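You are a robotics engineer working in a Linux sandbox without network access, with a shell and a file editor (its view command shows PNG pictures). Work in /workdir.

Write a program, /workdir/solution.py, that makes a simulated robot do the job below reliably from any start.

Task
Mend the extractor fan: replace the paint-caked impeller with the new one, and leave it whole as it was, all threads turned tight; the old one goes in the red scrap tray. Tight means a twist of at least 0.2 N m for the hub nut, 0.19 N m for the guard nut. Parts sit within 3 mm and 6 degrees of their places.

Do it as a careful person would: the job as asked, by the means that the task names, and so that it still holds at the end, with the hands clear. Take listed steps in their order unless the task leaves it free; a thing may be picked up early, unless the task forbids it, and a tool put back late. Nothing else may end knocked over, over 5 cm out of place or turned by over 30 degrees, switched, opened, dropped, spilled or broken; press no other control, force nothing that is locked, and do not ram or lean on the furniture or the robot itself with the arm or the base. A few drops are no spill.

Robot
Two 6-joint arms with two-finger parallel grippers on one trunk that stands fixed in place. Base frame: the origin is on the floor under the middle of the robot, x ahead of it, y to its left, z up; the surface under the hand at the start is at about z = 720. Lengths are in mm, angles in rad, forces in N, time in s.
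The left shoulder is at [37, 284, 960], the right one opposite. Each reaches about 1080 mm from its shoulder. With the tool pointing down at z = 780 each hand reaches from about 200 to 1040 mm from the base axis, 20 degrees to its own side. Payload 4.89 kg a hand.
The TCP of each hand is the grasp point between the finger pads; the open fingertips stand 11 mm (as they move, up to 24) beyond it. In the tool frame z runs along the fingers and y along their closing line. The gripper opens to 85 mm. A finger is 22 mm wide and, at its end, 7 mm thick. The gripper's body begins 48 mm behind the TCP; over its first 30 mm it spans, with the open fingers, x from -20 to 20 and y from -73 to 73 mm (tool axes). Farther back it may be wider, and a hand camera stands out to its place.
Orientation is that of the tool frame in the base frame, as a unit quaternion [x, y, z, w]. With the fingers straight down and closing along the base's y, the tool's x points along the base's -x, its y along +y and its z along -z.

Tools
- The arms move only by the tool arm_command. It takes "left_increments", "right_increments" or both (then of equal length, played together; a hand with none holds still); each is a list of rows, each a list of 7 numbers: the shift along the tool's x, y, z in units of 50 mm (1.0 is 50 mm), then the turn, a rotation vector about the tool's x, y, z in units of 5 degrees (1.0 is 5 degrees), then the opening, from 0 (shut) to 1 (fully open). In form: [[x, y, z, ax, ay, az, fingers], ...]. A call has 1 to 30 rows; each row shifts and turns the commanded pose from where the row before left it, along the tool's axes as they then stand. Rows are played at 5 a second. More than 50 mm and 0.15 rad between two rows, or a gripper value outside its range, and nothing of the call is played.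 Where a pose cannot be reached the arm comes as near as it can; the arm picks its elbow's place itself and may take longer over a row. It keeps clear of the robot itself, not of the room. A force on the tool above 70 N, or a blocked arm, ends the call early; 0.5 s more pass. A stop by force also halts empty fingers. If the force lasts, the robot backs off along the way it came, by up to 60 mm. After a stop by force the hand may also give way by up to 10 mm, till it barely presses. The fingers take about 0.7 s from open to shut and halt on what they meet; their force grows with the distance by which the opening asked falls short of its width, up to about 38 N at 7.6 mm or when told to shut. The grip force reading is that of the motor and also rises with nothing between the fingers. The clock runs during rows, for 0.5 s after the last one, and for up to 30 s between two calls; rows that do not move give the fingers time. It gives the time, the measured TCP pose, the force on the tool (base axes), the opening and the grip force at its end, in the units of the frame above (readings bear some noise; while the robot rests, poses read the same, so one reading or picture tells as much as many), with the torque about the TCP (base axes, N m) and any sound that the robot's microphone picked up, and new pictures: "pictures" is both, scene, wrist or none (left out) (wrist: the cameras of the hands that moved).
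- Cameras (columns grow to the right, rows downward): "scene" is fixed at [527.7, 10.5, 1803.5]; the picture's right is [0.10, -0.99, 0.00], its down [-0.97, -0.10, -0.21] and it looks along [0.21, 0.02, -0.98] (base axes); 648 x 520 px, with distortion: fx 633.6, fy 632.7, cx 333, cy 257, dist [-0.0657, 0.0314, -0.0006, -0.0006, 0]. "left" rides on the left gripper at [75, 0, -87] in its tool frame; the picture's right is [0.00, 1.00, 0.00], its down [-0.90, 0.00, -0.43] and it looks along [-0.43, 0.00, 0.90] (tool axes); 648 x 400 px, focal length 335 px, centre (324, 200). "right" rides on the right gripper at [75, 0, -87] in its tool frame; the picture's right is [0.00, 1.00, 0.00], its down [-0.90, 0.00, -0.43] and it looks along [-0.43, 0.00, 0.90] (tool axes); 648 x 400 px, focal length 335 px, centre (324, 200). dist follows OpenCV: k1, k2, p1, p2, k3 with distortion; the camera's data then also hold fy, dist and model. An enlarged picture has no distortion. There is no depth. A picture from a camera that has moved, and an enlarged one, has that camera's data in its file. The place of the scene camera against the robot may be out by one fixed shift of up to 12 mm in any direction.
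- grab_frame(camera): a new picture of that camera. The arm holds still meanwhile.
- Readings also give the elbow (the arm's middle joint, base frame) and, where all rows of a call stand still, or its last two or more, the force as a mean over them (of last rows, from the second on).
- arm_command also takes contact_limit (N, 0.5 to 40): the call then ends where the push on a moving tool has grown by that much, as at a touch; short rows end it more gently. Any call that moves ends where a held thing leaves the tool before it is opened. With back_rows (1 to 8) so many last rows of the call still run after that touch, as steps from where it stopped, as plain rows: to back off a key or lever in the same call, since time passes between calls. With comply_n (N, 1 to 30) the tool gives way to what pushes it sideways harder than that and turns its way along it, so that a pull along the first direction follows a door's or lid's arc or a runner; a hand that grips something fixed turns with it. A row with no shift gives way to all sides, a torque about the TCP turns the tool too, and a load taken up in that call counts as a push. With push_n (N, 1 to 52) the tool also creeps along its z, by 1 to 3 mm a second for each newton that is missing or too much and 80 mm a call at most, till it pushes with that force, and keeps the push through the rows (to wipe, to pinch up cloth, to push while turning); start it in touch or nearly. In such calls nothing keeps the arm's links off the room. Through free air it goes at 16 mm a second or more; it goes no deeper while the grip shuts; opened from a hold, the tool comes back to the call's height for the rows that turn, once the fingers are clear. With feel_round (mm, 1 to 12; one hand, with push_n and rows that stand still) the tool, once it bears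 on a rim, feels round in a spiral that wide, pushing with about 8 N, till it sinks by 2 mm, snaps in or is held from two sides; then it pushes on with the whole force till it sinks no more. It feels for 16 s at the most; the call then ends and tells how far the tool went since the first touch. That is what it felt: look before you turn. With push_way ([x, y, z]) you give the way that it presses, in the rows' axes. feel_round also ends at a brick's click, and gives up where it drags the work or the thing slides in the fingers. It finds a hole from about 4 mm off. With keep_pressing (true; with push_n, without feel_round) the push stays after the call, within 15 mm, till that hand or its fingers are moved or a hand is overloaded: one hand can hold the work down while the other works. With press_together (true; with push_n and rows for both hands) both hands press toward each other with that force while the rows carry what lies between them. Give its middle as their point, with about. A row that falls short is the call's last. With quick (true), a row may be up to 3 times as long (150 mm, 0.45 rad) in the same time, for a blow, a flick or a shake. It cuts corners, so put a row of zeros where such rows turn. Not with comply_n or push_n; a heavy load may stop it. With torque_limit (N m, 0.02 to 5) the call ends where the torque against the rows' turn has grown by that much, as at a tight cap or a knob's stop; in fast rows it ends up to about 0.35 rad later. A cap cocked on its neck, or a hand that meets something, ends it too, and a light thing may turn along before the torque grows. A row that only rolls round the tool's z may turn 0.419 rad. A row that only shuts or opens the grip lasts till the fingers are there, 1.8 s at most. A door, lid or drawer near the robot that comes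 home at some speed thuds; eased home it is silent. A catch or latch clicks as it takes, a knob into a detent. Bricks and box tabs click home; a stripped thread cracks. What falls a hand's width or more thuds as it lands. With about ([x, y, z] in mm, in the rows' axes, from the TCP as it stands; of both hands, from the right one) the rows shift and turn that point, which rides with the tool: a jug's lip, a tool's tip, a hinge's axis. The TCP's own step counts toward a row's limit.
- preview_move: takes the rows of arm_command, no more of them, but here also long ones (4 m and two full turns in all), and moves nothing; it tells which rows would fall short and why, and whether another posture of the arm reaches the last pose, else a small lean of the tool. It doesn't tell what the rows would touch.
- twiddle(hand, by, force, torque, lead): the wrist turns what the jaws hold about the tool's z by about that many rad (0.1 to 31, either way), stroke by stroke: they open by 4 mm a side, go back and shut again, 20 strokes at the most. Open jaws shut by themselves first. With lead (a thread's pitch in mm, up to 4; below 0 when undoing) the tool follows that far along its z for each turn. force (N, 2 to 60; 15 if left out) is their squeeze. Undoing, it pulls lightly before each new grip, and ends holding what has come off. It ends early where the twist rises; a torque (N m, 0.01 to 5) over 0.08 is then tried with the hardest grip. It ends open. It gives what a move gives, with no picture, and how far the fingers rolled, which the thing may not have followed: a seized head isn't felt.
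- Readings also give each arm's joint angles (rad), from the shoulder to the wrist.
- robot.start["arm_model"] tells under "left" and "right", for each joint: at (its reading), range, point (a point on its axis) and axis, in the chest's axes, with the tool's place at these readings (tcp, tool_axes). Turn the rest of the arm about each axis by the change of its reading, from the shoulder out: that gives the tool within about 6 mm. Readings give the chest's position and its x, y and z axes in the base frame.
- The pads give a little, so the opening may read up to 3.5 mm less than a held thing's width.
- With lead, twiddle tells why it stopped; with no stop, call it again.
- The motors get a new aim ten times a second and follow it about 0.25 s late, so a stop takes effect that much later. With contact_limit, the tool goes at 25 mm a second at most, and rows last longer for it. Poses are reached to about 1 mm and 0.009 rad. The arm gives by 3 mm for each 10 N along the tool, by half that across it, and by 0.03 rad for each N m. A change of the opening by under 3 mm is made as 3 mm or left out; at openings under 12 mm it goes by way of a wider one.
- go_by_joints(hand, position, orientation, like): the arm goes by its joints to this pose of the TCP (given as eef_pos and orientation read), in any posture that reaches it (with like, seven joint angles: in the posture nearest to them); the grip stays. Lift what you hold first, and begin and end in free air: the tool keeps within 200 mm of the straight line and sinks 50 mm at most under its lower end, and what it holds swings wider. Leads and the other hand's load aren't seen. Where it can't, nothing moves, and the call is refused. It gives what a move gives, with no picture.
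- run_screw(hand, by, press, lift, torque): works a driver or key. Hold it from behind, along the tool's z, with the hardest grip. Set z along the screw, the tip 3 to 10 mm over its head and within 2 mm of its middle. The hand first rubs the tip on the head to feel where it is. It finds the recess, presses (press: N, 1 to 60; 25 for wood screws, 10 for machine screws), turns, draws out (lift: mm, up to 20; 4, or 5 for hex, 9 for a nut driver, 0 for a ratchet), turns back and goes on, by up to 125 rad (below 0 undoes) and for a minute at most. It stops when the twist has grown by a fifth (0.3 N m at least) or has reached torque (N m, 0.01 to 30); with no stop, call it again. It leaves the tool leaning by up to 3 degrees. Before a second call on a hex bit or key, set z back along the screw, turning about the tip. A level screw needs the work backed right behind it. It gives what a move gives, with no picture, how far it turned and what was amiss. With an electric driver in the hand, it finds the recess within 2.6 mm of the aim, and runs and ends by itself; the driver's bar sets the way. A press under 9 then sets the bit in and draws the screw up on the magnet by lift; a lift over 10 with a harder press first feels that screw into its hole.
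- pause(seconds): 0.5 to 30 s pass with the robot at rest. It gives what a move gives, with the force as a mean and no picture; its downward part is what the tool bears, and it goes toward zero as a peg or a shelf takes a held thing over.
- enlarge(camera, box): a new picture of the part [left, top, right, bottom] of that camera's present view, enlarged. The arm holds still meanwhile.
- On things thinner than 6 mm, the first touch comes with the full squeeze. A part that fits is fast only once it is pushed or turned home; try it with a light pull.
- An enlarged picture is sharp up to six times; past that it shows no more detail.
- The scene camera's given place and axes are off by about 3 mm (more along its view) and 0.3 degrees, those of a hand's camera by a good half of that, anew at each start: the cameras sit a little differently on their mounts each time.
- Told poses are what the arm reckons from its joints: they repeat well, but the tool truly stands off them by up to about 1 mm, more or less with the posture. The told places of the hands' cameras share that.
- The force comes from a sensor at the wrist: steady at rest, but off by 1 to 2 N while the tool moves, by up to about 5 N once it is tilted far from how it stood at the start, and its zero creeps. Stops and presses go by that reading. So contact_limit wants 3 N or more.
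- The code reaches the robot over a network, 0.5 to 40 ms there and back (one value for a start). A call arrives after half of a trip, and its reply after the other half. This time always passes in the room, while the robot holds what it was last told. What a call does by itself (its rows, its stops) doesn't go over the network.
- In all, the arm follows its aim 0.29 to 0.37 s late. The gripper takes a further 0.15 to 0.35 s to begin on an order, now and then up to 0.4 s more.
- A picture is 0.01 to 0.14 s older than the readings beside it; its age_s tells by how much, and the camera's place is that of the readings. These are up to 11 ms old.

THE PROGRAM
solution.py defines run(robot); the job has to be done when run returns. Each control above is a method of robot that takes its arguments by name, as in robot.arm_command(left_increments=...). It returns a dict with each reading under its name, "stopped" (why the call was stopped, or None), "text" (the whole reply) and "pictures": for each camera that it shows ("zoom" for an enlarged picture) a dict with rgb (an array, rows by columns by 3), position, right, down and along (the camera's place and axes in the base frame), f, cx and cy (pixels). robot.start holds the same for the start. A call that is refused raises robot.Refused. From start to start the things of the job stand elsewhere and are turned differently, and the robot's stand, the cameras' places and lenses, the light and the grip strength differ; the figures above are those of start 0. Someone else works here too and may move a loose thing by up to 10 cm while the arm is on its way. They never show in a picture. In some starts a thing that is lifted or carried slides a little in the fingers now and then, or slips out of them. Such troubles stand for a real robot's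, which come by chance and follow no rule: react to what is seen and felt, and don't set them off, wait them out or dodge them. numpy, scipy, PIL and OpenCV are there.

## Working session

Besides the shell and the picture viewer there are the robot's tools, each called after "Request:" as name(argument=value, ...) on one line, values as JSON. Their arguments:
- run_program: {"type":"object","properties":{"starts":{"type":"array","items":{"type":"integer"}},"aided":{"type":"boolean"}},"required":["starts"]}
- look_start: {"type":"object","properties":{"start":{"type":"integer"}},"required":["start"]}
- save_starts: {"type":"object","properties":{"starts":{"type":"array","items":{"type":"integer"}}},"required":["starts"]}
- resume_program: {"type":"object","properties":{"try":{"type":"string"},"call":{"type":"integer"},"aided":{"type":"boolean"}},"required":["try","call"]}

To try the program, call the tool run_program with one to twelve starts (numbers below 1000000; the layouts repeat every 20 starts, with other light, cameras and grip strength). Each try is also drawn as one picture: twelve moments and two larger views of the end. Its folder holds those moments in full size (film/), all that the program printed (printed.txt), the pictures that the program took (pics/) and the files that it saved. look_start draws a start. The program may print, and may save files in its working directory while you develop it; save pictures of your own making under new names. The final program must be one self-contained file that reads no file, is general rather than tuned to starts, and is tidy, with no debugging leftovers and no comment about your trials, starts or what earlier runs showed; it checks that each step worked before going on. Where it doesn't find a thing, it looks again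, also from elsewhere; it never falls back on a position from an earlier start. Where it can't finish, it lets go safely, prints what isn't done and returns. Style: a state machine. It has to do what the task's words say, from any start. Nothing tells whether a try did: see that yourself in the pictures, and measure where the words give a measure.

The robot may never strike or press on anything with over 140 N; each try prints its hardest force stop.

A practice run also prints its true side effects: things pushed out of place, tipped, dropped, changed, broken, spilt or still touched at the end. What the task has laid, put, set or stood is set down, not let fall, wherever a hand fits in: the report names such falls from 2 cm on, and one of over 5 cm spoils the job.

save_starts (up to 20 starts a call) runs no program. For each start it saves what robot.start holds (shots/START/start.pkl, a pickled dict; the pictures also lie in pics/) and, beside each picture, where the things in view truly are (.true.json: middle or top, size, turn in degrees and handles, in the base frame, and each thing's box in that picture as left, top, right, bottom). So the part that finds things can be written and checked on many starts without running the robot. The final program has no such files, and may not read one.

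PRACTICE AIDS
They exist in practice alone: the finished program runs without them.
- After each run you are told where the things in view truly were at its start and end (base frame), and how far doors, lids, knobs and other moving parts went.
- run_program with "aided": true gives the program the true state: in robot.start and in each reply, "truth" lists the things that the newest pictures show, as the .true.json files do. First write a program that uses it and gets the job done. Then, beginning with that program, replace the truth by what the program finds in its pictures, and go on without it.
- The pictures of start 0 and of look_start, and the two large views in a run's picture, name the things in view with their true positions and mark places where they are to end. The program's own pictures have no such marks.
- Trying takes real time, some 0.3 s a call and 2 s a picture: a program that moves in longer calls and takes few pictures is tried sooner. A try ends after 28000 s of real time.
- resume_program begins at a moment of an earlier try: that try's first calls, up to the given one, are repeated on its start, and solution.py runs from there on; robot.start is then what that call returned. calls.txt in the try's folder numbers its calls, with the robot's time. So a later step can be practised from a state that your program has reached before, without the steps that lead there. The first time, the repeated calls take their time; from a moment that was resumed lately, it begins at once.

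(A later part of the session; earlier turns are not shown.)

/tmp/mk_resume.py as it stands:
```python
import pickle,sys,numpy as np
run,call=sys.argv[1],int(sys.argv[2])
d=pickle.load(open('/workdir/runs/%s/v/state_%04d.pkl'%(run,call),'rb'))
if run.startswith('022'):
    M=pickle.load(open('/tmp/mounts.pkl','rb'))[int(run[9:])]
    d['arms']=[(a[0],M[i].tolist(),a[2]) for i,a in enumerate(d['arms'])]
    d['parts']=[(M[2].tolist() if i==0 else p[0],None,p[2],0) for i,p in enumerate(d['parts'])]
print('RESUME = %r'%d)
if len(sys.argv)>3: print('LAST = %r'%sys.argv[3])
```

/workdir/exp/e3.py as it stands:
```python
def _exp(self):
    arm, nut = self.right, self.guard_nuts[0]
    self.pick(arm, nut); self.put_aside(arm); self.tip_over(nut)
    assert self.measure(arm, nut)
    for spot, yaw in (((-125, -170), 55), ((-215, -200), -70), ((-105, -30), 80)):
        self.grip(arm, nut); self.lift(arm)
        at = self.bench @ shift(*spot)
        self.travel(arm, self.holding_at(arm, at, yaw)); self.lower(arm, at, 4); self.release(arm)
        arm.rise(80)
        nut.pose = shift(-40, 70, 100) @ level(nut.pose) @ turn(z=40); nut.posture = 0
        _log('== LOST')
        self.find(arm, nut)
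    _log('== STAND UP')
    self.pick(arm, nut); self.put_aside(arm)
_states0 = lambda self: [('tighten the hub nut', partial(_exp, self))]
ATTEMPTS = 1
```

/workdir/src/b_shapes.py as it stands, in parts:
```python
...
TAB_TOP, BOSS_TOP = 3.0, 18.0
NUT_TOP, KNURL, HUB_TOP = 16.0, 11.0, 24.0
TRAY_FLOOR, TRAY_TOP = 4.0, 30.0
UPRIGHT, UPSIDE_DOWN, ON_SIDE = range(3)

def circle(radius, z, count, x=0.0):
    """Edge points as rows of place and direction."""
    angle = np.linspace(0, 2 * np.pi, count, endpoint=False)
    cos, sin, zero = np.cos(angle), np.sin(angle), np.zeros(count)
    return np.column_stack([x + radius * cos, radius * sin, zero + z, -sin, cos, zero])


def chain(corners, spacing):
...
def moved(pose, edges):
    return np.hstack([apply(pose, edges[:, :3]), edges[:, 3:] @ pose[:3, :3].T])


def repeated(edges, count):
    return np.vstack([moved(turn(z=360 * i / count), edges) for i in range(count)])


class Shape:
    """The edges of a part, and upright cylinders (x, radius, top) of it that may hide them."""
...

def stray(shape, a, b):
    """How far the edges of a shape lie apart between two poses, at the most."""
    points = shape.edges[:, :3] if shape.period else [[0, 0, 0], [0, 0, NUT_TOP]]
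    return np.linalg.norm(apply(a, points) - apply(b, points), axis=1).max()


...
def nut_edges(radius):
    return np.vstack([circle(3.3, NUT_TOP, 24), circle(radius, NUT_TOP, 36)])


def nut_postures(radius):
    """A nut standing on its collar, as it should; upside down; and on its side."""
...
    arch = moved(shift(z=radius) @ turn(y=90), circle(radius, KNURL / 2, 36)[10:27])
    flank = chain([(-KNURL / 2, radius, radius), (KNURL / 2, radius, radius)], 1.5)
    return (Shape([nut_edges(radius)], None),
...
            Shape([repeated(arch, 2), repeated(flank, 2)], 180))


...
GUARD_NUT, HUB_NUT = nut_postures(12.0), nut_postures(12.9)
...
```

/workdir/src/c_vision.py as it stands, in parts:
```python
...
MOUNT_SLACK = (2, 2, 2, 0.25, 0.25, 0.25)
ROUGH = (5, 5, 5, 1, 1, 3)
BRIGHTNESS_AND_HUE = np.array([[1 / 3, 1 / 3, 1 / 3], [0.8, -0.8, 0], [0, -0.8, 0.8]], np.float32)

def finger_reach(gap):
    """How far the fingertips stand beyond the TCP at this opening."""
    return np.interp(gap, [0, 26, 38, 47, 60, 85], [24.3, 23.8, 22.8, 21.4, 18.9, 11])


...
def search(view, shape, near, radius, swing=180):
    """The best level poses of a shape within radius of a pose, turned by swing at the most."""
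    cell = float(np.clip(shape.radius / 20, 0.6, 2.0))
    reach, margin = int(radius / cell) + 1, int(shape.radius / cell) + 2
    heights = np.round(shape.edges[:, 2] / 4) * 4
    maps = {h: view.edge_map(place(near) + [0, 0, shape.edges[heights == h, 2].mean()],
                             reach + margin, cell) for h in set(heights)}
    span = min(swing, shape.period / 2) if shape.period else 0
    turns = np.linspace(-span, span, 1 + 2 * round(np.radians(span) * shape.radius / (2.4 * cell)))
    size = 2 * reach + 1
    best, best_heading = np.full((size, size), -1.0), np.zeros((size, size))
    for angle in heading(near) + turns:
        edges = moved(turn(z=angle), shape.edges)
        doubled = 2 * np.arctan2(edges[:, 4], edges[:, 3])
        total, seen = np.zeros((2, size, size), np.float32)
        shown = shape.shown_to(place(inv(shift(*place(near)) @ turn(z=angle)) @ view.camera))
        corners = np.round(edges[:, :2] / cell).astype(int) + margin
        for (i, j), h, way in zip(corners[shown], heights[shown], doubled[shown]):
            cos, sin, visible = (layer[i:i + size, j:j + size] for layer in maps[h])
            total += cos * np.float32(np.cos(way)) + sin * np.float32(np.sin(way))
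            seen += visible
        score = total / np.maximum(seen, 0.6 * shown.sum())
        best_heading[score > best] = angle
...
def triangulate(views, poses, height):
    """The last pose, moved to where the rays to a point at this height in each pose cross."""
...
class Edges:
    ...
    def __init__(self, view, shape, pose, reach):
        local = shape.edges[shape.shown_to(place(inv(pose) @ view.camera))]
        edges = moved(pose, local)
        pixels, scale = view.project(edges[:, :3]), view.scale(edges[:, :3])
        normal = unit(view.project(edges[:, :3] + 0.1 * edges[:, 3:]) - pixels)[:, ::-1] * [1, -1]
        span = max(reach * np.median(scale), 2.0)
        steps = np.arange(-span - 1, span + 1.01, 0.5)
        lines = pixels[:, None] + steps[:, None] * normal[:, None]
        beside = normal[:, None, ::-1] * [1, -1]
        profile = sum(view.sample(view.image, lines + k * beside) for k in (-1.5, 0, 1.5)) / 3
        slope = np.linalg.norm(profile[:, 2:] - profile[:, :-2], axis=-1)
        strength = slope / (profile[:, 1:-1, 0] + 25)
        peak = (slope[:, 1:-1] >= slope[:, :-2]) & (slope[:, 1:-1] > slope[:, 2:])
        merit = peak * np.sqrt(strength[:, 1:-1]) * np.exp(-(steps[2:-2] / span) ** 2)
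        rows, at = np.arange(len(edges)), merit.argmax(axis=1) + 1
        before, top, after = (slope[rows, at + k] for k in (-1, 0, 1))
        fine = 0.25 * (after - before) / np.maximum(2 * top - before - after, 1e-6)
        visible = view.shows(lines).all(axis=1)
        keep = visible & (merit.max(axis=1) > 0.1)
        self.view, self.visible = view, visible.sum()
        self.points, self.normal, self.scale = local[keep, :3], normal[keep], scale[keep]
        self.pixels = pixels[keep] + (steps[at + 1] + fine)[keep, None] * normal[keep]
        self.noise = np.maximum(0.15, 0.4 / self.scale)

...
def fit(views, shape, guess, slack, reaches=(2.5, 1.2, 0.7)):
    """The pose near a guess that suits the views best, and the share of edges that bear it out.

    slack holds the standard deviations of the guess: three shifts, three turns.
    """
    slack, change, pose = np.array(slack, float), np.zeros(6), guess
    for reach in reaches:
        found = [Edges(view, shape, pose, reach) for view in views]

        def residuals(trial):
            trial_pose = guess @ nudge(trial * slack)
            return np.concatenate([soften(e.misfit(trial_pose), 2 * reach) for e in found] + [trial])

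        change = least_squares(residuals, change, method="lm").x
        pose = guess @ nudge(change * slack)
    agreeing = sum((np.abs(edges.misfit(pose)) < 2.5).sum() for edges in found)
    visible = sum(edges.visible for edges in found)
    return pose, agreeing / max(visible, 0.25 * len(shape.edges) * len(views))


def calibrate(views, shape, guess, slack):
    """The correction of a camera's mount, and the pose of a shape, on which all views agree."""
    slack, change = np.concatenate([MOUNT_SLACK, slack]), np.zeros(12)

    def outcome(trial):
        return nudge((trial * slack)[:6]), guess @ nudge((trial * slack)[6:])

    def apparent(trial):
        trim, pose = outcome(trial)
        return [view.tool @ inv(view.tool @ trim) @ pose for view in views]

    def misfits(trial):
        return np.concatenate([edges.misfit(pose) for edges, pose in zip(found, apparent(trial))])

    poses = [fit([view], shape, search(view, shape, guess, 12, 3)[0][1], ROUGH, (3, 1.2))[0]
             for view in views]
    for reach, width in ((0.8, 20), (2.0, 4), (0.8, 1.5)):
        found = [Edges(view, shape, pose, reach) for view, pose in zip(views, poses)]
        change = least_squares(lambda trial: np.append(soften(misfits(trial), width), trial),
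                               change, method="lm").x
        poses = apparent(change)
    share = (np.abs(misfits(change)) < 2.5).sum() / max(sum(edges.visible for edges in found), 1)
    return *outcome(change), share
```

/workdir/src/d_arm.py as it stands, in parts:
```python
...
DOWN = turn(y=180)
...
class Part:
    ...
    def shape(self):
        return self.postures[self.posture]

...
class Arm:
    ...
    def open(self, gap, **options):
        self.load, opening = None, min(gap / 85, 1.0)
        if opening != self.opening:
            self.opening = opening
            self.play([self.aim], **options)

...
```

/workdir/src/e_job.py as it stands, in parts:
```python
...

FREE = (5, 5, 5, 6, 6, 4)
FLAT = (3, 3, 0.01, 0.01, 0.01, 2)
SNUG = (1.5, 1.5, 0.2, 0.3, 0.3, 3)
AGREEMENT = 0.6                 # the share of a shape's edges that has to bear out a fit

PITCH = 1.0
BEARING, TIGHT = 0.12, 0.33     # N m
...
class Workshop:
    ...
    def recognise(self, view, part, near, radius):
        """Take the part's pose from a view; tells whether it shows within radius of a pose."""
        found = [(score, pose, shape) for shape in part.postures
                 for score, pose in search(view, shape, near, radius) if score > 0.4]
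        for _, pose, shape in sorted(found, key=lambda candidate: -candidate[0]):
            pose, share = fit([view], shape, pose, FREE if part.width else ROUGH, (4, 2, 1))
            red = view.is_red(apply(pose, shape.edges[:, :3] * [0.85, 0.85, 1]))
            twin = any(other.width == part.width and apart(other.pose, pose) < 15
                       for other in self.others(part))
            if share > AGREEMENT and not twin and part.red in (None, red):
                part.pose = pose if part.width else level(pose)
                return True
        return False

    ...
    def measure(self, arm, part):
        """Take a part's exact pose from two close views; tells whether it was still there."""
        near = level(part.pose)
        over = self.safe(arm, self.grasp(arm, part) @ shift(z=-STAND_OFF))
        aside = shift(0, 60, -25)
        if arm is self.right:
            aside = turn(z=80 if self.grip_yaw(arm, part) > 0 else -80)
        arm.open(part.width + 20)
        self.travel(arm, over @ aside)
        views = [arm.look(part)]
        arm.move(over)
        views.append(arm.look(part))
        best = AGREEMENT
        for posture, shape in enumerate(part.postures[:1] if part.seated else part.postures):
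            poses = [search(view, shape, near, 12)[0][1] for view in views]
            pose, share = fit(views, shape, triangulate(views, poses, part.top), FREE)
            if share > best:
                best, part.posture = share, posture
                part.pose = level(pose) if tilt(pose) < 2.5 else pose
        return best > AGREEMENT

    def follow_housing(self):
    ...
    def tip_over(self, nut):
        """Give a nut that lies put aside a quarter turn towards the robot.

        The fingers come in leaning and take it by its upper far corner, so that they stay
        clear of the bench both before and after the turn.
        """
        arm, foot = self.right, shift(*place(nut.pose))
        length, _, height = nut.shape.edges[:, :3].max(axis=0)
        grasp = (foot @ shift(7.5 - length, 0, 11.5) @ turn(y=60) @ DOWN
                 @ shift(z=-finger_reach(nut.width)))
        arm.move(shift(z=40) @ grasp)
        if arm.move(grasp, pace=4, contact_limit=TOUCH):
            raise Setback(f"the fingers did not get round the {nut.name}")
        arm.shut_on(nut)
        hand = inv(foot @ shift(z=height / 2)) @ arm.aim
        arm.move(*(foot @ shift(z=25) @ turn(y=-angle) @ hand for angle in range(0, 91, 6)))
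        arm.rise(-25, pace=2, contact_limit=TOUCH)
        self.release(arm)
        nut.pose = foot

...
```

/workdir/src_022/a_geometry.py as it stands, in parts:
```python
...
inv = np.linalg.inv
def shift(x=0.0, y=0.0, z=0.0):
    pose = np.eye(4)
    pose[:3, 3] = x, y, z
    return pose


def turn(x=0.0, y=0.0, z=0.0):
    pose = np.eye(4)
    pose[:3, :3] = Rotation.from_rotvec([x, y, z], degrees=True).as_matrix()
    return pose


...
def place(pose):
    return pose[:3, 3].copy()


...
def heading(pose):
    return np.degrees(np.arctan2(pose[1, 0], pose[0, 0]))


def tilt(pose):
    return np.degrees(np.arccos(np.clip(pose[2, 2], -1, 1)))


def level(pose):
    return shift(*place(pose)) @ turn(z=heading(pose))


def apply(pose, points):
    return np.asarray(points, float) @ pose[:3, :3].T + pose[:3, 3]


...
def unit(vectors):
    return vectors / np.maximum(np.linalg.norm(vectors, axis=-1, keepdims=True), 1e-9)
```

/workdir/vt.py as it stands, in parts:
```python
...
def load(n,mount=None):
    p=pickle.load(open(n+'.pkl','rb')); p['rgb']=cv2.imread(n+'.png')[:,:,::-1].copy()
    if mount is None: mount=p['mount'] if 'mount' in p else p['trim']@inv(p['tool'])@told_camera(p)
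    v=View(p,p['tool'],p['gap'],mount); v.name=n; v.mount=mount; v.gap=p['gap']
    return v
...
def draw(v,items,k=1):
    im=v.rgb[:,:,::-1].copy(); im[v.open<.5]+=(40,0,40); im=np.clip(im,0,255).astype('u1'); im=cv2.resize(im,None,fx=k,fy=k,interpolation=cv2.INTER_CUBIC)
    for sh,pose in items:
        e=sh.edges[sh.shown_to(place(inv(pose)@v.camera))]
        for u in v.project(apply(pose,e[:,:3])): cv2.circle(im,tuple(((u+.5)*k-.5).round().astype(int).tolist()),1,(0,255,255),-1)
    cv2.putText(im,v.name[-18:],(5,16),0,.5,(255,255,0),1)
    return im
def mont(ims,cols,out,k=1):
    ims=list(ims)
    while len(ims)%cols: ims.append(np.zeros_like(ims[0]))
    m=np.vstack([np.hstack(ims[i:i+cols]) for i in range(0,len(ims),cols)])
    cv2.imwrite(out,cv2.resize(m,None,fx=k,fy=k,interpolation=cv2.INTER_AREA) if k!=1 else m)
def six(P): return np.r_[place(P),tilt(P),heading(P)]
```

```bash
cd /workdir && grep -v "settle<\|search" runs/024_start49/log.txt | cut -c1-215 | sed -n 11,100p
```

```text
  #532 r travel<measure             t=824.5 n12 [ 508.7 -334.   805.2] e [ 0.   0.2 -0.4] [ 0.2  0.1 -0.1] F [-0.3, 0.2, 0.9] Tz 0.0 gap 44.7 j6 -86 
  #535 r measure<pick               t=828.3 n10 [ 509.  -334.2  805.4] e [ 0.3 -0.  -0.2] [-0.1  0.   0.1] F [0.2, 0.9, -0.1] Tz 0.01 gap 44.7 j6 -6 
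            T guard nut0 (507.0, -334.0, 728.0, 110.0, 0)
      fit measure<pick GUARD_NUT[0] v [2, 3] [ 507.86 -334.    719.76    0.46  137.39] d [ 0.07 -0.4  -0.09] stray 0.41 share 0.97
      fit measure<pick GUARD_NUT[1] v [2, 3] [ 511.   -331.56  720.22   13.52  137.45] d [ 2.98  2.43 -1.08] stray 4.00 share 0.65
      fit measure<pick GUARD_NUT[2] v [2, 3] [ 508.27 -334.64  718.41   10.25  102.01] d [ 2.   -3.57 -1.27] stray 3.29 share 0.50
  #538 r grip<pick                  t=830.9 n3 [ 507.5 -334.   765.5] e [-0.4 -0.  -0.1] [-0.3  0.1  0.1] F [-0.6, 0.6, 1.0] Tz 0.02 gap 44.7 j6 -6 
  #539 r grip<pick                  t=832.4 n4 [ 508.  -334.3  749.9] e [ 0.1 -0.3  0.1] [-0.3  0.1  0.1] F [-0.5, 0.9, -0.2] Tz 0.03 gap 44.7 j6 -6 
      fit grip<pick GUARD_NUT[0] v [4] [ 508.05 -334.01  719.7     0.11  137.38] d [ 0.18 -0.01 -0.06] stray 0.22 share 0.98
  #542 r open<shut_on               t=835.4 n1 [ 507.9 -334.3  749.8] e [ 0.  -0.3  0. ] [-0.3  0.1  0.1] F [-0.5, 0.8, 0.2] Tz 0.03 gap 23.9 j6 -6 
            T guard nut0 (507.0, -334.0, 728.0, 111.0, 1)
  #543 r open<regrip                t=836.7 n1 [ 507.9 -334.3  749.8] e [0. 0. 0.] [-0.  0. -0.] F [-0.5, 0.5, 0.1] Tz 0.02 gap 39.3 j6 -6 
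            T guard nut0 (507.0, -334.0, 728.0, 111.0, 0)
  #544 r regrip<grip                t=837.5 n1 [ 507.9 -334.3  749.9] e [0.  0.  0.1] [ 0.  -0.3  0. ] F [-0.5, 1.0, -0.2] Tz 0.03 gap 39.3 j6 -6 
  #545 r regrip<grip                t=839.0 n4 [ 508.  -334.3  749.9] e [0.1 0.  0.1] [ 0.  -0.3  0. ] F [0.0, 0.3, 0.3] Tz 0.03 gap 39.3 j6 -96 
  #546 r open<shut_on               t=840.5 n1 [ 508.  -334.3  749.9] e [0.1 0.  0.1] [ 0.1 -0.4  0. ] F [-0.2, 0.6, 0.6] Tz 0.03 gap 23.9 j6 -96 
            T guard nut0 (508.0, -334.0, 728.0, 112.0, 0)
      fit grip<pick GUARD_NUT[0] v [5] [ 508.03 -334.26  719.75    0.02    0.  ] d [ 0.13  0.04 -0.  ] stray 0.14 share 1.00
  #549 r lift<put_aside             t=843.1 n4 [ 507.7 -334.1  767.5] e [-0.3  0.2 -0.4] [-0.1  0.1 -0. ] F [-1.1, 0.1, -0.6] Tz -0.01 gap 23.9 j6 -96 
            T guard nut0 (508.0, -334.0, 746.0, 112.0, 0)
  #550 r travel<put_aside           t=846.6 n14 [ 506.7 -334.2  767.9] e [-0.   0.5  0. ] [0.2 0.5 0. ] F [-0.6, 0.7, 0.0] Tz -0.01 gap 23.9 j6 -6 
            T guard nut0 (506.0, -334.0, 746.0, 21.0, 0)
  #551 r lower<put_aside            t=849.6 n12 [ 507.  -334.2  749.8] e [0.3 0.  3.9] [ 0.  -0.1  0.1] F [-0.5, 0.2, 0.0] Tz 0.03 gap 23.9 j6 -6 stopped in row 12 (right hand): the force on the tool changed by as m
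            T guard nut0 (506.0, -334.0, 728.0, 22.0, 0)
  #552 r open<release               t=851.1 n1 [ 507.  -334.2  749.8] e [0. 0. 0.] [-0. -0.  0.] F [-0.8, 0.1, 0.6] Tz 0.01 gap 45.2 j6 -6 
  #553 r release<put_aside          t=852.0 n1 [ 506.2 -334.9  779.4] e [-1.  -0.6 -0.4] [-0. -0.  0.] F [-0.1, 0.3, -0.2] Tz -0.01 gap 45.2 j6 -7 
  #554 r tip_over<_exp              t=854.2 n8 [ 522.2 -334.6  783.5] e [-0.7 -0.7  0.4] [-0.4 -0.3 -0.3] F [-3.2, 4.3, -0.5] Tz 0.54 gap 45.2 j6 -2 
  #555 r tip_over<_exp              t=857.1 n11 [ 522.1 -334.6  742.7] e [-0.8 -0.7 -0.4] [-0.4 -0.2 -0.3] F [-2.3, 4.5, 0.5] Tz 0.59 gap 45.2 j6 -2 
  #556 r open<shut_on               t=858.6 n1 [ 522.  -334.6  742.6] e [-0.9 -0.7 -0.5] [-0.1  0.  -0.2] F [-2.9, 4.4, 0.4] Tz 0.57 gap 23.9 j6 -2 
            T guard nut0 (507.0, -335.0, 728.0, 22.0, 0)
  #557 r tip_over<_exp              t=862.5 n16 [ 491.9 -334.   760.8] e [0.  0.6 1. ] [-0.2 -0.1 -0.1] F [0.4, -1.5, 2.1] Tz 0.16 gap 23.9 j6 -8 
            T guard nut0 (507.0, -334.0, 745.0, 90.0, 90)
  #558 r tip_over<_exp              t=864.9 n13 [ 492.3 -334.1  747.7] e [ 0.4  0.5 12.9] [-0.2 -0.  -0.2] F [0.3, -2.1, 2.1] Tz 0.2 gap 23.9 j6 -8 stopped in row 9 (right hand): the force on the tool changed by as 
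            T guard nut0 (507.0, -334.0, 732.0, 90.0, 90)
  #559 r open<release               t=866.1 n1 [ 492.3 -334.1  747.7] e [0. 0. 0.] [-0. -0. -0.] F [0.1, -2.3, 1.9] Tz 0.22 gap 45.2 j6 -8 
  #560 r release<tip_over           t=867.0 n1 [ 476.9 -333.6  773.3] e [-0.4  0.4 -0.4] [-0.  -0.1  0. ] F [-0.7, -1.4, 1.2] Tz 0.13 gap 45.2 j6 -8 
  #561 r open<measure               t=867.9 n1 [ 477.  -333.5  773.2] e [-0.3  0.5 -0.5] [-0. -0. -0.] F [-0.6, -1.4, 1.4] Tz 0.13 gap 45.2 j6 -8 
  #562 r travel<measure             t=869.6 n5 [ 477.  -334.4  773.9] e [-0.3 -0.4  0.2] [0.1 0.1 0.3] F [0.2, 0.7, -0.4] Tz -0.01 gap 45.2 j6 -7 
  #563 r roll_to<travel             t=870.5 n1 [ 477.1 -334.3  773.6] e [-0.2 -0.3 -0.1] [0.1 0.1 0.4] F [0.3, -0.3, -0.3] Tz 0.03 gap 45.2 j6 -0 
  #564 r travel<measure             t=873.8 n13 [ 506.8 -333.5  805. ] e [-0.   0.4  0.3] [0.2 0.1 0.1] F [-0.1, 0.3, -0.1] Tz 0.01 gap 45.2 j6 -86 
  #567 r measure<_exp               t=877.7 n11 [ 506.9 -334.6  803.8] e [ 0.1 -0.7 -0.9] [ 0.1 -0.2  0.1] F [-0.2, 0.1, 0.0] Tz 0.02 gap 45.2 j6 -6 
      fit measure<_exp GUARD_NUT[0] v [6, 7] [ 504.8  -334.07  722.69    5.1     0.2 ] d [ 1.16 -0.65 -0.92] stray 1.62 share 0.62
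      fit measure<_exp GUARD_NUT[1] v [6, 7] [ 508.87 -333.91  719.85   10.35    0.34] d [ 0.56 -2.16  0.26] stray 2.25 share 0.69
      fit measure<_exp GUARD_NUT[2] v [6, 7] [ 507.73 -334.65  719.64    4.42  -92.54] d [ 1.19 -1.15  0.82] stray 2.01 share 0.53
  #570 r grip<_exp                  t=880.3 n3 [ 505.4 -327.   764.8] e [ 0.1 -0.5 -0.1] [-0.1 -0.3  0. ] F [0.5, 0.1, 1.7] Tz -0.01 gap 45.2 j6 -0 
  #571 r grip<_exp                  t=881.8 n4 [ 506.6 -329.6  749.1] e [ 0.1 -0.5 -0.3] [-0.1 -0.3  0. ] F [0.7, -0.3, 0.7] Tz 0.01 gap 45.2 j6 -1 
      fit grip<_exp GUARD_NUT[1] v [8] [ 509.45 -334.09  719.91   10.36    0.35] d [ 0.58 -0.19  0.06] stray 0.62 share 0.89
  #574 r open<shut_on               t=885.0 n1 [ 506.5 -329.6  749.1] e [ 0.  -0.5 -0.3] [-0.1 -0.3  0. ] F [0.4, -0.5, 1.1] Tz 0.02 gap 24.7 j6 -1 
            T guard nut0 (507.0, -332.0, 732.0, 90.0, 90)
      fit grip<_exp GUARD_NUT[1] v [9] [ 508.54 -333.97  719.84   10.33    0.35] d [-0.33 -0.06 -0.01] stray 0.34 share 0.91
  #577 r lift<_exp                  t=887.6 n4 [ 506.5 -329.9  767. ] e [ 0.  -0.3 -0.4] [-0.  0. -0.] F [0.4, -0.7, 0.1] Tz -0.02 gap 24.4 j6 -1 
            T guard nut0 (507.0, -333.0, 749.0, 91.0, 91)
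  #578 r travel<_exp                t=890.5 n11 [ 652.6 -264.5  860.1] e [ 0.2 -0.1 -0.3] [0.1 0.3 0. ] F [-0.2, -0.1, -0.6] Tz 0.01 gap 24.4 j6 -53 
            T guard nut0 (652.0, -265.0, 842.0, 133.0, 86)
  #581 r lower<_exp                 t=900.1 n58 [ 652.6 -264.2  786.6] e [ 0.   0.3 41.2] [-0.1  0.1  0. ] F [-0.2, 0.5, 0.1] Tz 0.04 gap 0.0 j6 -53 
            T guard nut0 (661.0, -252.0, 736.0, 80.0, 0)
!! SETBACK tighten the hub nut : Setback('the first guard nut slipped out of the fingers')
  #582 r open<release               t=901.6 n1 [ 652.6 -264.2  786.6] e [ 0.   0.  -0.1] [0. 0. 0.] F [-0.6, 0.8, 0.3] Tz 0.04 gap 45.2 j6 -53 
  #583 r release<recover            t=902.4 n1 [ 652.4 -264.2  816.5] e [-0.4  0.  -0.2] [ 0.1 -0.1 -0. ] F [-0.4, 0.3, -0.3] Tz 0.01 gap 45.2 j6 -53 
  #584 r travel<go_home             t=905.7 n13 [ 559.9 -520.1  950. ] e [-0.1 -0.1  0. ] [0.1 0.1 0.1] F [-0.4, -0.2, -0.6] Tz 0.01 gap 45.2 j6 -27 
== END real 59
```

```bash
cd /workdir && grep "search GUARD" runs/024_start49/log.txt | cut -c1-200 | sed -n 7,12p; cat > /tmp/m3.py <<'E'
exec(open('/workdir/vt.py').read())
R='runs/024_start49'; ims=[]
for n in (6,7,8,9):
    v=load(R+'/v/%03d'%n)
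    v.rgb=255*(v.rgb/255)**.6
    ims.append(draw(v,[(GUARD_NUT[2],shift(504.5,-334,720))],2)[60:660,350:1000])
R='runs/023_start49'
for n in (10,11):
    v=load(R+'/v/%03d'%n)
    ims.append(draw(v,[(HUB_NUT[2],shift(508,-210.5,720))],2)[60:660,350:1000])
mont(ims,2,'/tmp/a.png',.8)
E
python3 /tmp/m3.py
```

```text
      search GUARD_NUT[0] v 6 near [ 506.82 -333.9   719.65] best [ 503.82 -331.5   719.65    0.      0.  ] [0.28 0.26 0.23 0.2 ] 0.0s
      search GUARD_NUT[0] v 7 near [ 506.82 -333.9   719.65] best [ 505.62 -333.3   719.65    0.      0.  ] [0.49 0.23 0.22 0.2 ] 0.0s
      search GUARD_NUT[1] v 6 near [ 506.82 -333.9   719.65] best [ 508.02 -332.1   719.65    0.      0.  ] [0.32 0.27 0.2  0.16] 0.0s
      search GUARD_NUT[1] v 7 near [ 506.82 -333.9   719.65] best [ 508.62 -331.5   719.65    0.      0.  ] [0.4  0.28 0.14 0.1 ] 0.0s
      search GUARD_NUT[2] v 6 near [ 506.82 -333.9   719.65] best [ 504.86 -335.85  719.65    0.      0.  ] [0.63 0.41 0.33 0.25] 0.0s
      search GUARD_NUT[2] v 7 near [ 506.82 -333.9   719.65] best [ 508.12 -331.94  719.65    0.    -90.  ] [0.32 0.28 0.24 0.23] 0.0s
```

View /tmp/a.png

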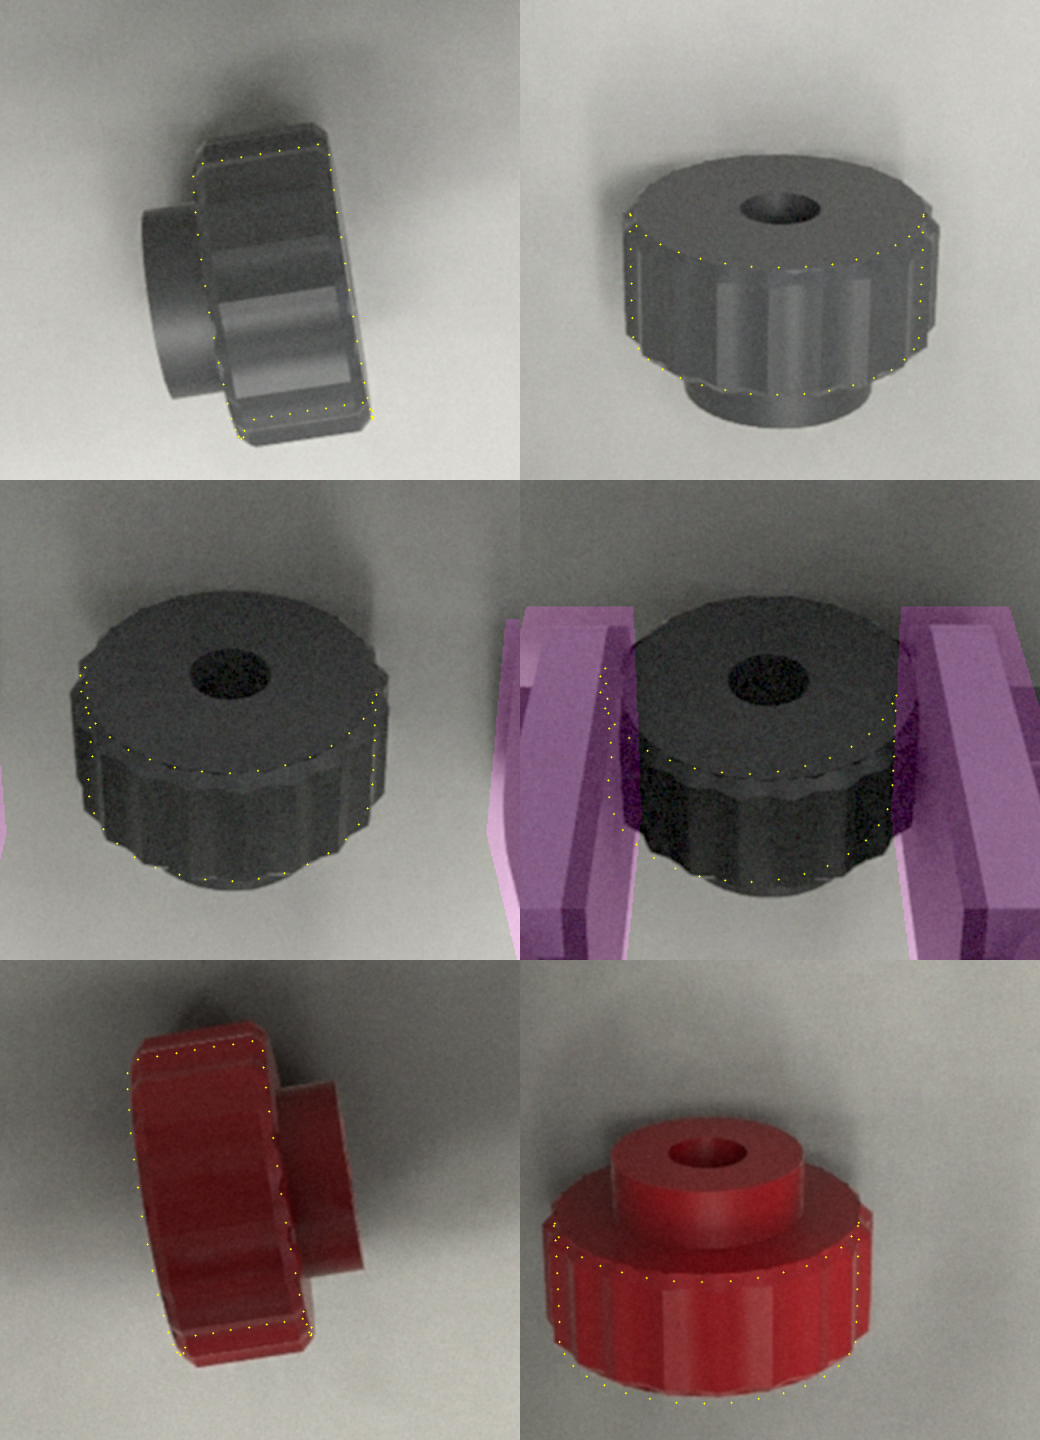

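```bash
cd /workdir && cat > edit.py <<'E'
def edit(p,*pairs):
    s=open(p).read()
    for a,b in pairs:
        assert s.count(a)==1,(p,a,s.count(a))
        s=s.replace(a,b)
    open(p,'w').write(s)
E
python3 - <<'E'
exec(open('/workdir/edit.py').read())
edit('src/b_shapes.py',
('''def stray(shape, a, b):''','''class LyingNut(Shape):
    """A nut on its side, collar towards -x. Only its outline shows well, which moves with the eye."""

    def __init__(self, radius):
        self.drums = [(radius + 0.6, 0.5, KNURL - 0.5), (COLLAR, KNURL - 1, NUT_TOP)]
        self.axis = shift(KNURL / 2, 0, radius) @ turn(y=-90)
        edges = [part for r, low, high in self.drums for part in (
            circle(r, low, 36), circle(r, high, 36), repeated(chain([(r, 0, low), (r, 0, high)], 2), 24))]
        super().__init__([moved(self.axis, np.vstack(edges))], 360)

    def shown_to(self, eye):
        points = apply(inv(self.axis), self.edges[:, :3])
        rays = unit(apply(inv(self.axis), eye) - points)
        x, y, z = (points + np.arange(-28, 28, 0.7)[:, None, None] * rays).T
        inside = [(np.hypot(x, y) < r - 0.12) & (z > low) & (z < high) for r, low, high in self.drums]
        return ~np.any(inside, axis=(0, 2))


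def stray(shape, a, b):'''),
('''    collar = [circle(3.3, NUT_TOP, 24), circle(8.0, NUT_TOP, 28)]
    arch = moved(shift(z=radius) @ turn(y=90), circle(radius, KNURL / 2, 36)[10:27])
    flank = chain([(-KNURL / 2, radius, radius), (KNURL / 2, radius, radius)], 1.5)
    return (Shape([nut_edges(radius)], None),
            Shape([*collar, circle(radius, KNURL, 36)], None, [(0, 8.5, NUT_TOP)]),
            Shape([repeated(arch, 2), repeated(flank, 2)], 180))
''','''    underside = [circle(BORE, NUT_TOP, 24), circle(COLLAR, NUT_TOP, 28), circle(radius, KNURL, 36)]
    return [Shape([nut_edges(radius)], None), Shape(underside, None, [(0, COLLAR + 0.5, NUT_TOP)]),
            LyingNut(radius)]
'''),
('''circle(3.3, NUT_TOP, 24), circle(radius, NUT_TOP, 36)''','''circle(BORE, NUT_TOP, 24), circle(radius, NUT_TOP, 36)'''),
('''NUT_TOP, KNURL, HUB_TOP = 16.0, 11.0, 24.0
''','''NUT_TOP, KNURL, HUB_TOP = 16.0, 11.0, 24.0
BORE, COLLAR = 3.3, 8.0
'''))
edit('src/c_vision.py',
('''    heights = np.round(shape.edges[:, 2] / 4) * 4
''','''    heights = np.round(shape.edges[:, 2] / (2 * cell))
'''),
('''        doubled = 2 * np.arctan2(edges[:, 4], edges[:, 3])
''','''        ways = edges[:, 3:] - edges[:, 5:] * sight / sight[2]
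        doubled = 2 * np.arctan2(ways[:, 1], ways[:, 0])
'''),
('''    size = 2 * reach + 1
''','''    size, sight = 2 * reach + 1, place(view.camera) - place(near)
'''),
('''        self.view, self.visible = view, visible.sum()
''','''        self.view, self.visible, self.due = view, visible.sum(), len(local)
'''),
('''    visible = sum(edges.visible for edges in found)
    return pose, agreeing / max(visible, 0.25 * len(shape.edges) * len(views))
''','''    return pose, agreeing / sum(max(edges.visible, 0.3 * edges.due) for edges in found)
'''))
E
cat > /tmp/m8.py <<'E'
exec(open('/workdir/vt.py').read())
FREE=(5,5,5,6,6,4); ims=[]
for R,ns,N,near in (('023_start49',(10,11),HUB_NUT,shift(506,-204,720)),('024_start49',(6,7),GUARD_NUT,shift(507,-334,720)),('023_start49',(6,7),HUB_NUT,shift(545,-148,728)),('023_start49',(14,15),HUB_NUT,shift(506,-204,720)),('024_start49',(2,3),GUARD_NUT,shift(507,-334,720))):
    vs=[load('runs/'+R+'/v/%03d'%n) for n in ns]
    for sh in N:
        t=time.time(); ps=[search(v,sh,near,12)[0] for v in vs]
        P,q=fit(vs,sh,triangulate(vs,[p[1] for p in ps],16),FREE)
        print(R,ns,six(P),'%.2f'%q,np.array([p[0] for p in ps]),[round(heading(p[1])) for p in ps],'%.1fs'%(time.time()-t))
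    if len(ims)<4:
        for v in vs: ims.append(draw(v,[(sh,P)],2)[60:660,350:1000])
mont(ims,2,'/tmp/a.png',.8)
E
python3 /tmp/m8.py
```

```text
023_start49 (10, 11) [ 511.06 -207.63  711.53    6.74   -0.2 ] 0.68 [0.3  0.48] [0, 0] 0.1s
023_start49 (10, 11) [ 509.31 -210.94  718.19    4.03    0.02] 0.70 [0.29 0.44] [0, 0] 0.1s
023_start49 (10, 11) [ 507.72 -210.07  718.5     1.91    0.03] 0.84 [0.73 0.84] [0, 0] 0.3s
024_start49 (6, 7) [ 505.01 -334.69  722.7     6.93    0.28] 0.64 [0.28 0.46] [0, 0] 0.1s
024_start49 (6, 7) [ 505.73 -334.27  725.13    9.62   -0.01] 0.70 [0.3  0.38] [0, 0] 0.1s
024_start49 (6, 7) [ 504.51 -333.73  720.22    0.89  179.3 ] 0.93 [0.66 0.86] [-180, -180] 0.4s
023_start49 (6, 7) [ 546.18 -148.2   714.62    1.64    0.01] 0.78 [0.68 0.67] [0, 0] 0.1s
023_start49 (6, 7) [ 546.39 -148.51  719.41    1.3     0.01] 0.97 [0.78 0.83] [0, 0] 0.1s
023_start49 (6, 7) [ 545.88 -148.85  712.54    5.39  171.66] 0.74 [0.66 0.71] [-83, 173] 0.4s
023_start49 (14, 15) [ 505.75 -204.09  720.22    0.31   -0.  ] 0.93 [0.82 0.93] [0, 0] 0.0s
023_start49 (14, 15) [ 509.19 -202.22  720.73   13.56   -0.6 ] 0.62 [0.51 0.49] [0, 0] 0.1s
023_start49 (14, 15) [ 505.64 -203.37  717.95    5.82 -177.99] 0.73 [0.77 0.8 ] [-97, -180] 0.4s
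024_start49 (2, 3) [ 508.01 -334.13  719.68    0.69   -0.  ] 0.96 [0.83 0.82] [0, 0] 0.0s
024_start49 (2, 3) [ 509.06 -330.    720.36   14.7    -0.94] 0.67 [0.46 0.44] [0, 0] 0.1s
024_start49 (2, 3) [ 508.06 -333.78  717.93    1.27 -159.65] 0.76 [0.62 0.62] [-97, -159] 0.4s
```

View /tmp/a.png

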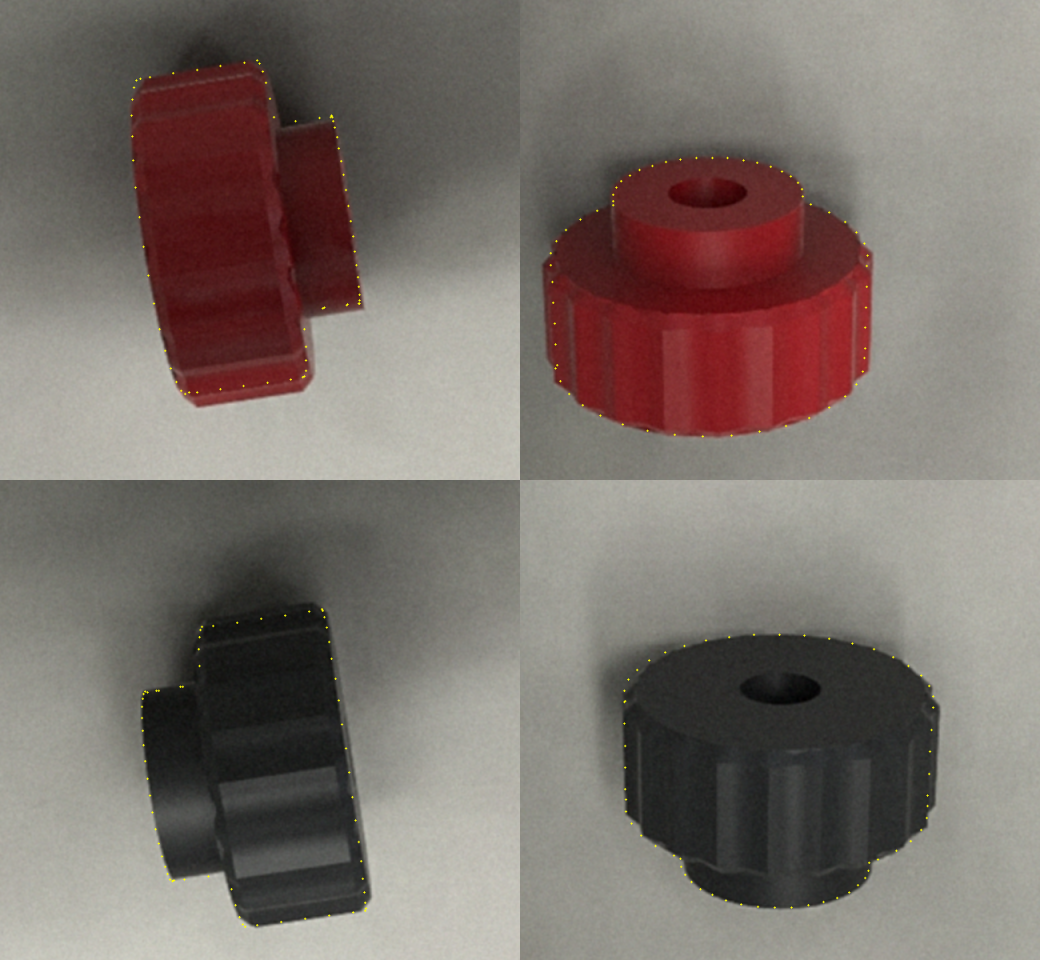

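```bash
cd /workdir && python3 - <<'E'
exec(open('/workdir/edit.py').read())
edit('src/b_shapes.py',('radius + 0.6, 0.5, KNURL - 0.5','radius + 0.8, 0.5, KNURL - 0.5'))
edit('src/c_vision.py',
('''def calibrate(views''','''def identify(views, shapes, near, height):
    """Which of some shapes close views show near a pose: its index, its pose and its share."""
    outcomes = []
    for index, shape in enumerate(shapes):
        scores, poses = zip(*(search(view, shape, near, 12)[0] for view in views))
        pose, share = fit(views, shape, triangulate(views, poses, height), FREE)
        outcomes.append((share + np.mean(scores) / 2, index, pose, share))
    return max(outcomes)[1:]


def calibrate(views'''),
('''ROUGH = (5, 5, 5, 1, 1, 3)
''','''FREE = (5, 5, 5, 6, 6, 4)
ROUGH = (5, 5, 5, 1, 1, 3)
FLAT = (3, 3, 0.01, 0.01, 0.01, 2)
SNUG = (1.5, 1.5, 0.2, 0.3, 0.3, 3)
AGREEMENT = 0.6     # the share of a shape's edges that has to bear out a fit
'''))
edit('src/e_job.py',
('''FREE = (5, 5, 5, 6, 6, 4)
FLAT = (3, 3, 0.01, 0.01, 0.01, 2)
SNUG = (1.5, 1.5, 0.2, 0.3, 0.3, 3)
AGREEMENT = 0.6                 # the share of a shape's edges that has to bear out a fit

''',''),
('''        best = AGREEMENT
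        for posture, shape in enumerate(part.postures[:1] if part.seated else part.postures):
            poses = [search(view, shape, near, 12)[0][1] for view in views]
            pose, share = fit(views, shape, triangulate(views, poses, part.top), FREE)
            if share > best:
                best, part.posture = share, posture
                part.pose = level(pose) if tilt(pose) < 2.5 else pose
        return best > AGREEMENT
''','''        shapes = part.postures[:1] if part.seated else part.postures
        posture, pose, share = identify(views, shapes, level(part.pose), part.top)
        if share > AGREEMENT:
            part.posture, part.pose = posture, level(pose) if tilt(pose) < 2.5 else pose
        return share > AGREEMENT
'''),
('''        near = level(part.pose)
        over =''','''        over ='''),
('''        found = [(score, pose, shape) for shape in part.postures
                 for score, pose in search(view, shape, near, radius) if score > 0.4]
        for _, pose, shape in sorted(found, key=lambda candidate: -candidate[0]):
''','''        found = [(*search(view, shape, rough, 6)[0], shape) for shape in part.postures
                 for score, rough in search(view, shape, near, radius) if score > 0.3]
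        for score, pose, shape in sorted(found, key=lambda candidate: -candidate[0]):
            if score < 0.45:
                break
'''),
('''        arm, foot = self.right, shift(*place(nut.pose))
        length, _, height = nut.shape.edges[:, :3].max(axis=0)
        grasp = (foot @ shift(7.5 - length, 0, 11.5) @ turn(y=60) @ DOWN
                 @ shift(z=-finger_reach(nut.width)))
''','''        arm, foot = self.right, shift(*place(nut.pose))
        body = apply(inv(foot) @ nut.pose, nut.shape.edges[:, :3])
        near_side, height = body[:, 0].min(), body[:, 2].max()
        grasp = (foot @ shift(near_side + 7.5, 0, 11.5) @ turn(y=60) @ DOWN
                 @ shift(z=-finger_reach(nut.width)))
'''))
E
./build.sh dev "$(python3 /tmp/mk_resume.py 022_start49 530; cat exp/e3.py; echo 'ATTEMPTS=2')"
```

```text
(no output)
```

Request:
resume_program(try="022_start49", call=530, aided=true)

```text
start 49: the program ran to its end; ended at 1035 s after 142 calls; force stops 0; side effects: none; picture: runs/025_start49/film.png
truly, at the start (base frame, mm): new impeller middle [589.0, 271.0, 737.0], turned -140.0 degrees; fan guard middle [775.0, -95.0, 811.0], turned -90.0 degrees; hub nut middle [775.0, -95.0, 788.0], turned -90.0 degrees; guard nut middle [775.0, -9.0, 813.0], turned -90.0 degrees; guard nut middle [775.0, -181.0, 813.0], turned -90.0 degrees; paint-caked impeller middle [775.0, -98.0, 768.0], turned -90.0 degrees; fan scrap top [853.0, 251.0, 732.0], turned -90.0 degrees; red scrap tray middle [853.0, 251.0, 743.0], turned -90.0 degrees; fan housing middle [775.0, -95.0, 770.0], turned -90.0 degrees; extractor fan board middle [775.0, -95.0, 724.0], turned -90.0 degrees
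truly, at the end (base frame, mm): new impeller middle [776.0, -97.0, 768.0], turned -161.0 degrees; fan guard middle [775.0, -385.0, 737.0], turned -90.0 degrees; hub nut middle [546.0, -149.0, 728.0], turned 90.0 degrees; guard nut middle [670.0, -123.0, 740.0], turned -10.0 degrees; guard nut middle [508.0, -464.0, 728.0], turned 135.0 degrees; paint-caked impeller middle [852.0, 247.0, 744.0], turned -90.0 degrees; fan scrap top [853.0, 251.0, 732.0], turned -90.0 degrees; red scrap tray middle [853.0, 251.0, 743.0], turned -90.0 degrees
While trying to tighten the hub nut: the fingers did not get round the first guard nut.
While trying to tighten the hub nut: the fingers did not get round the first guard nut.
Not done: tighten the hub nut.
```

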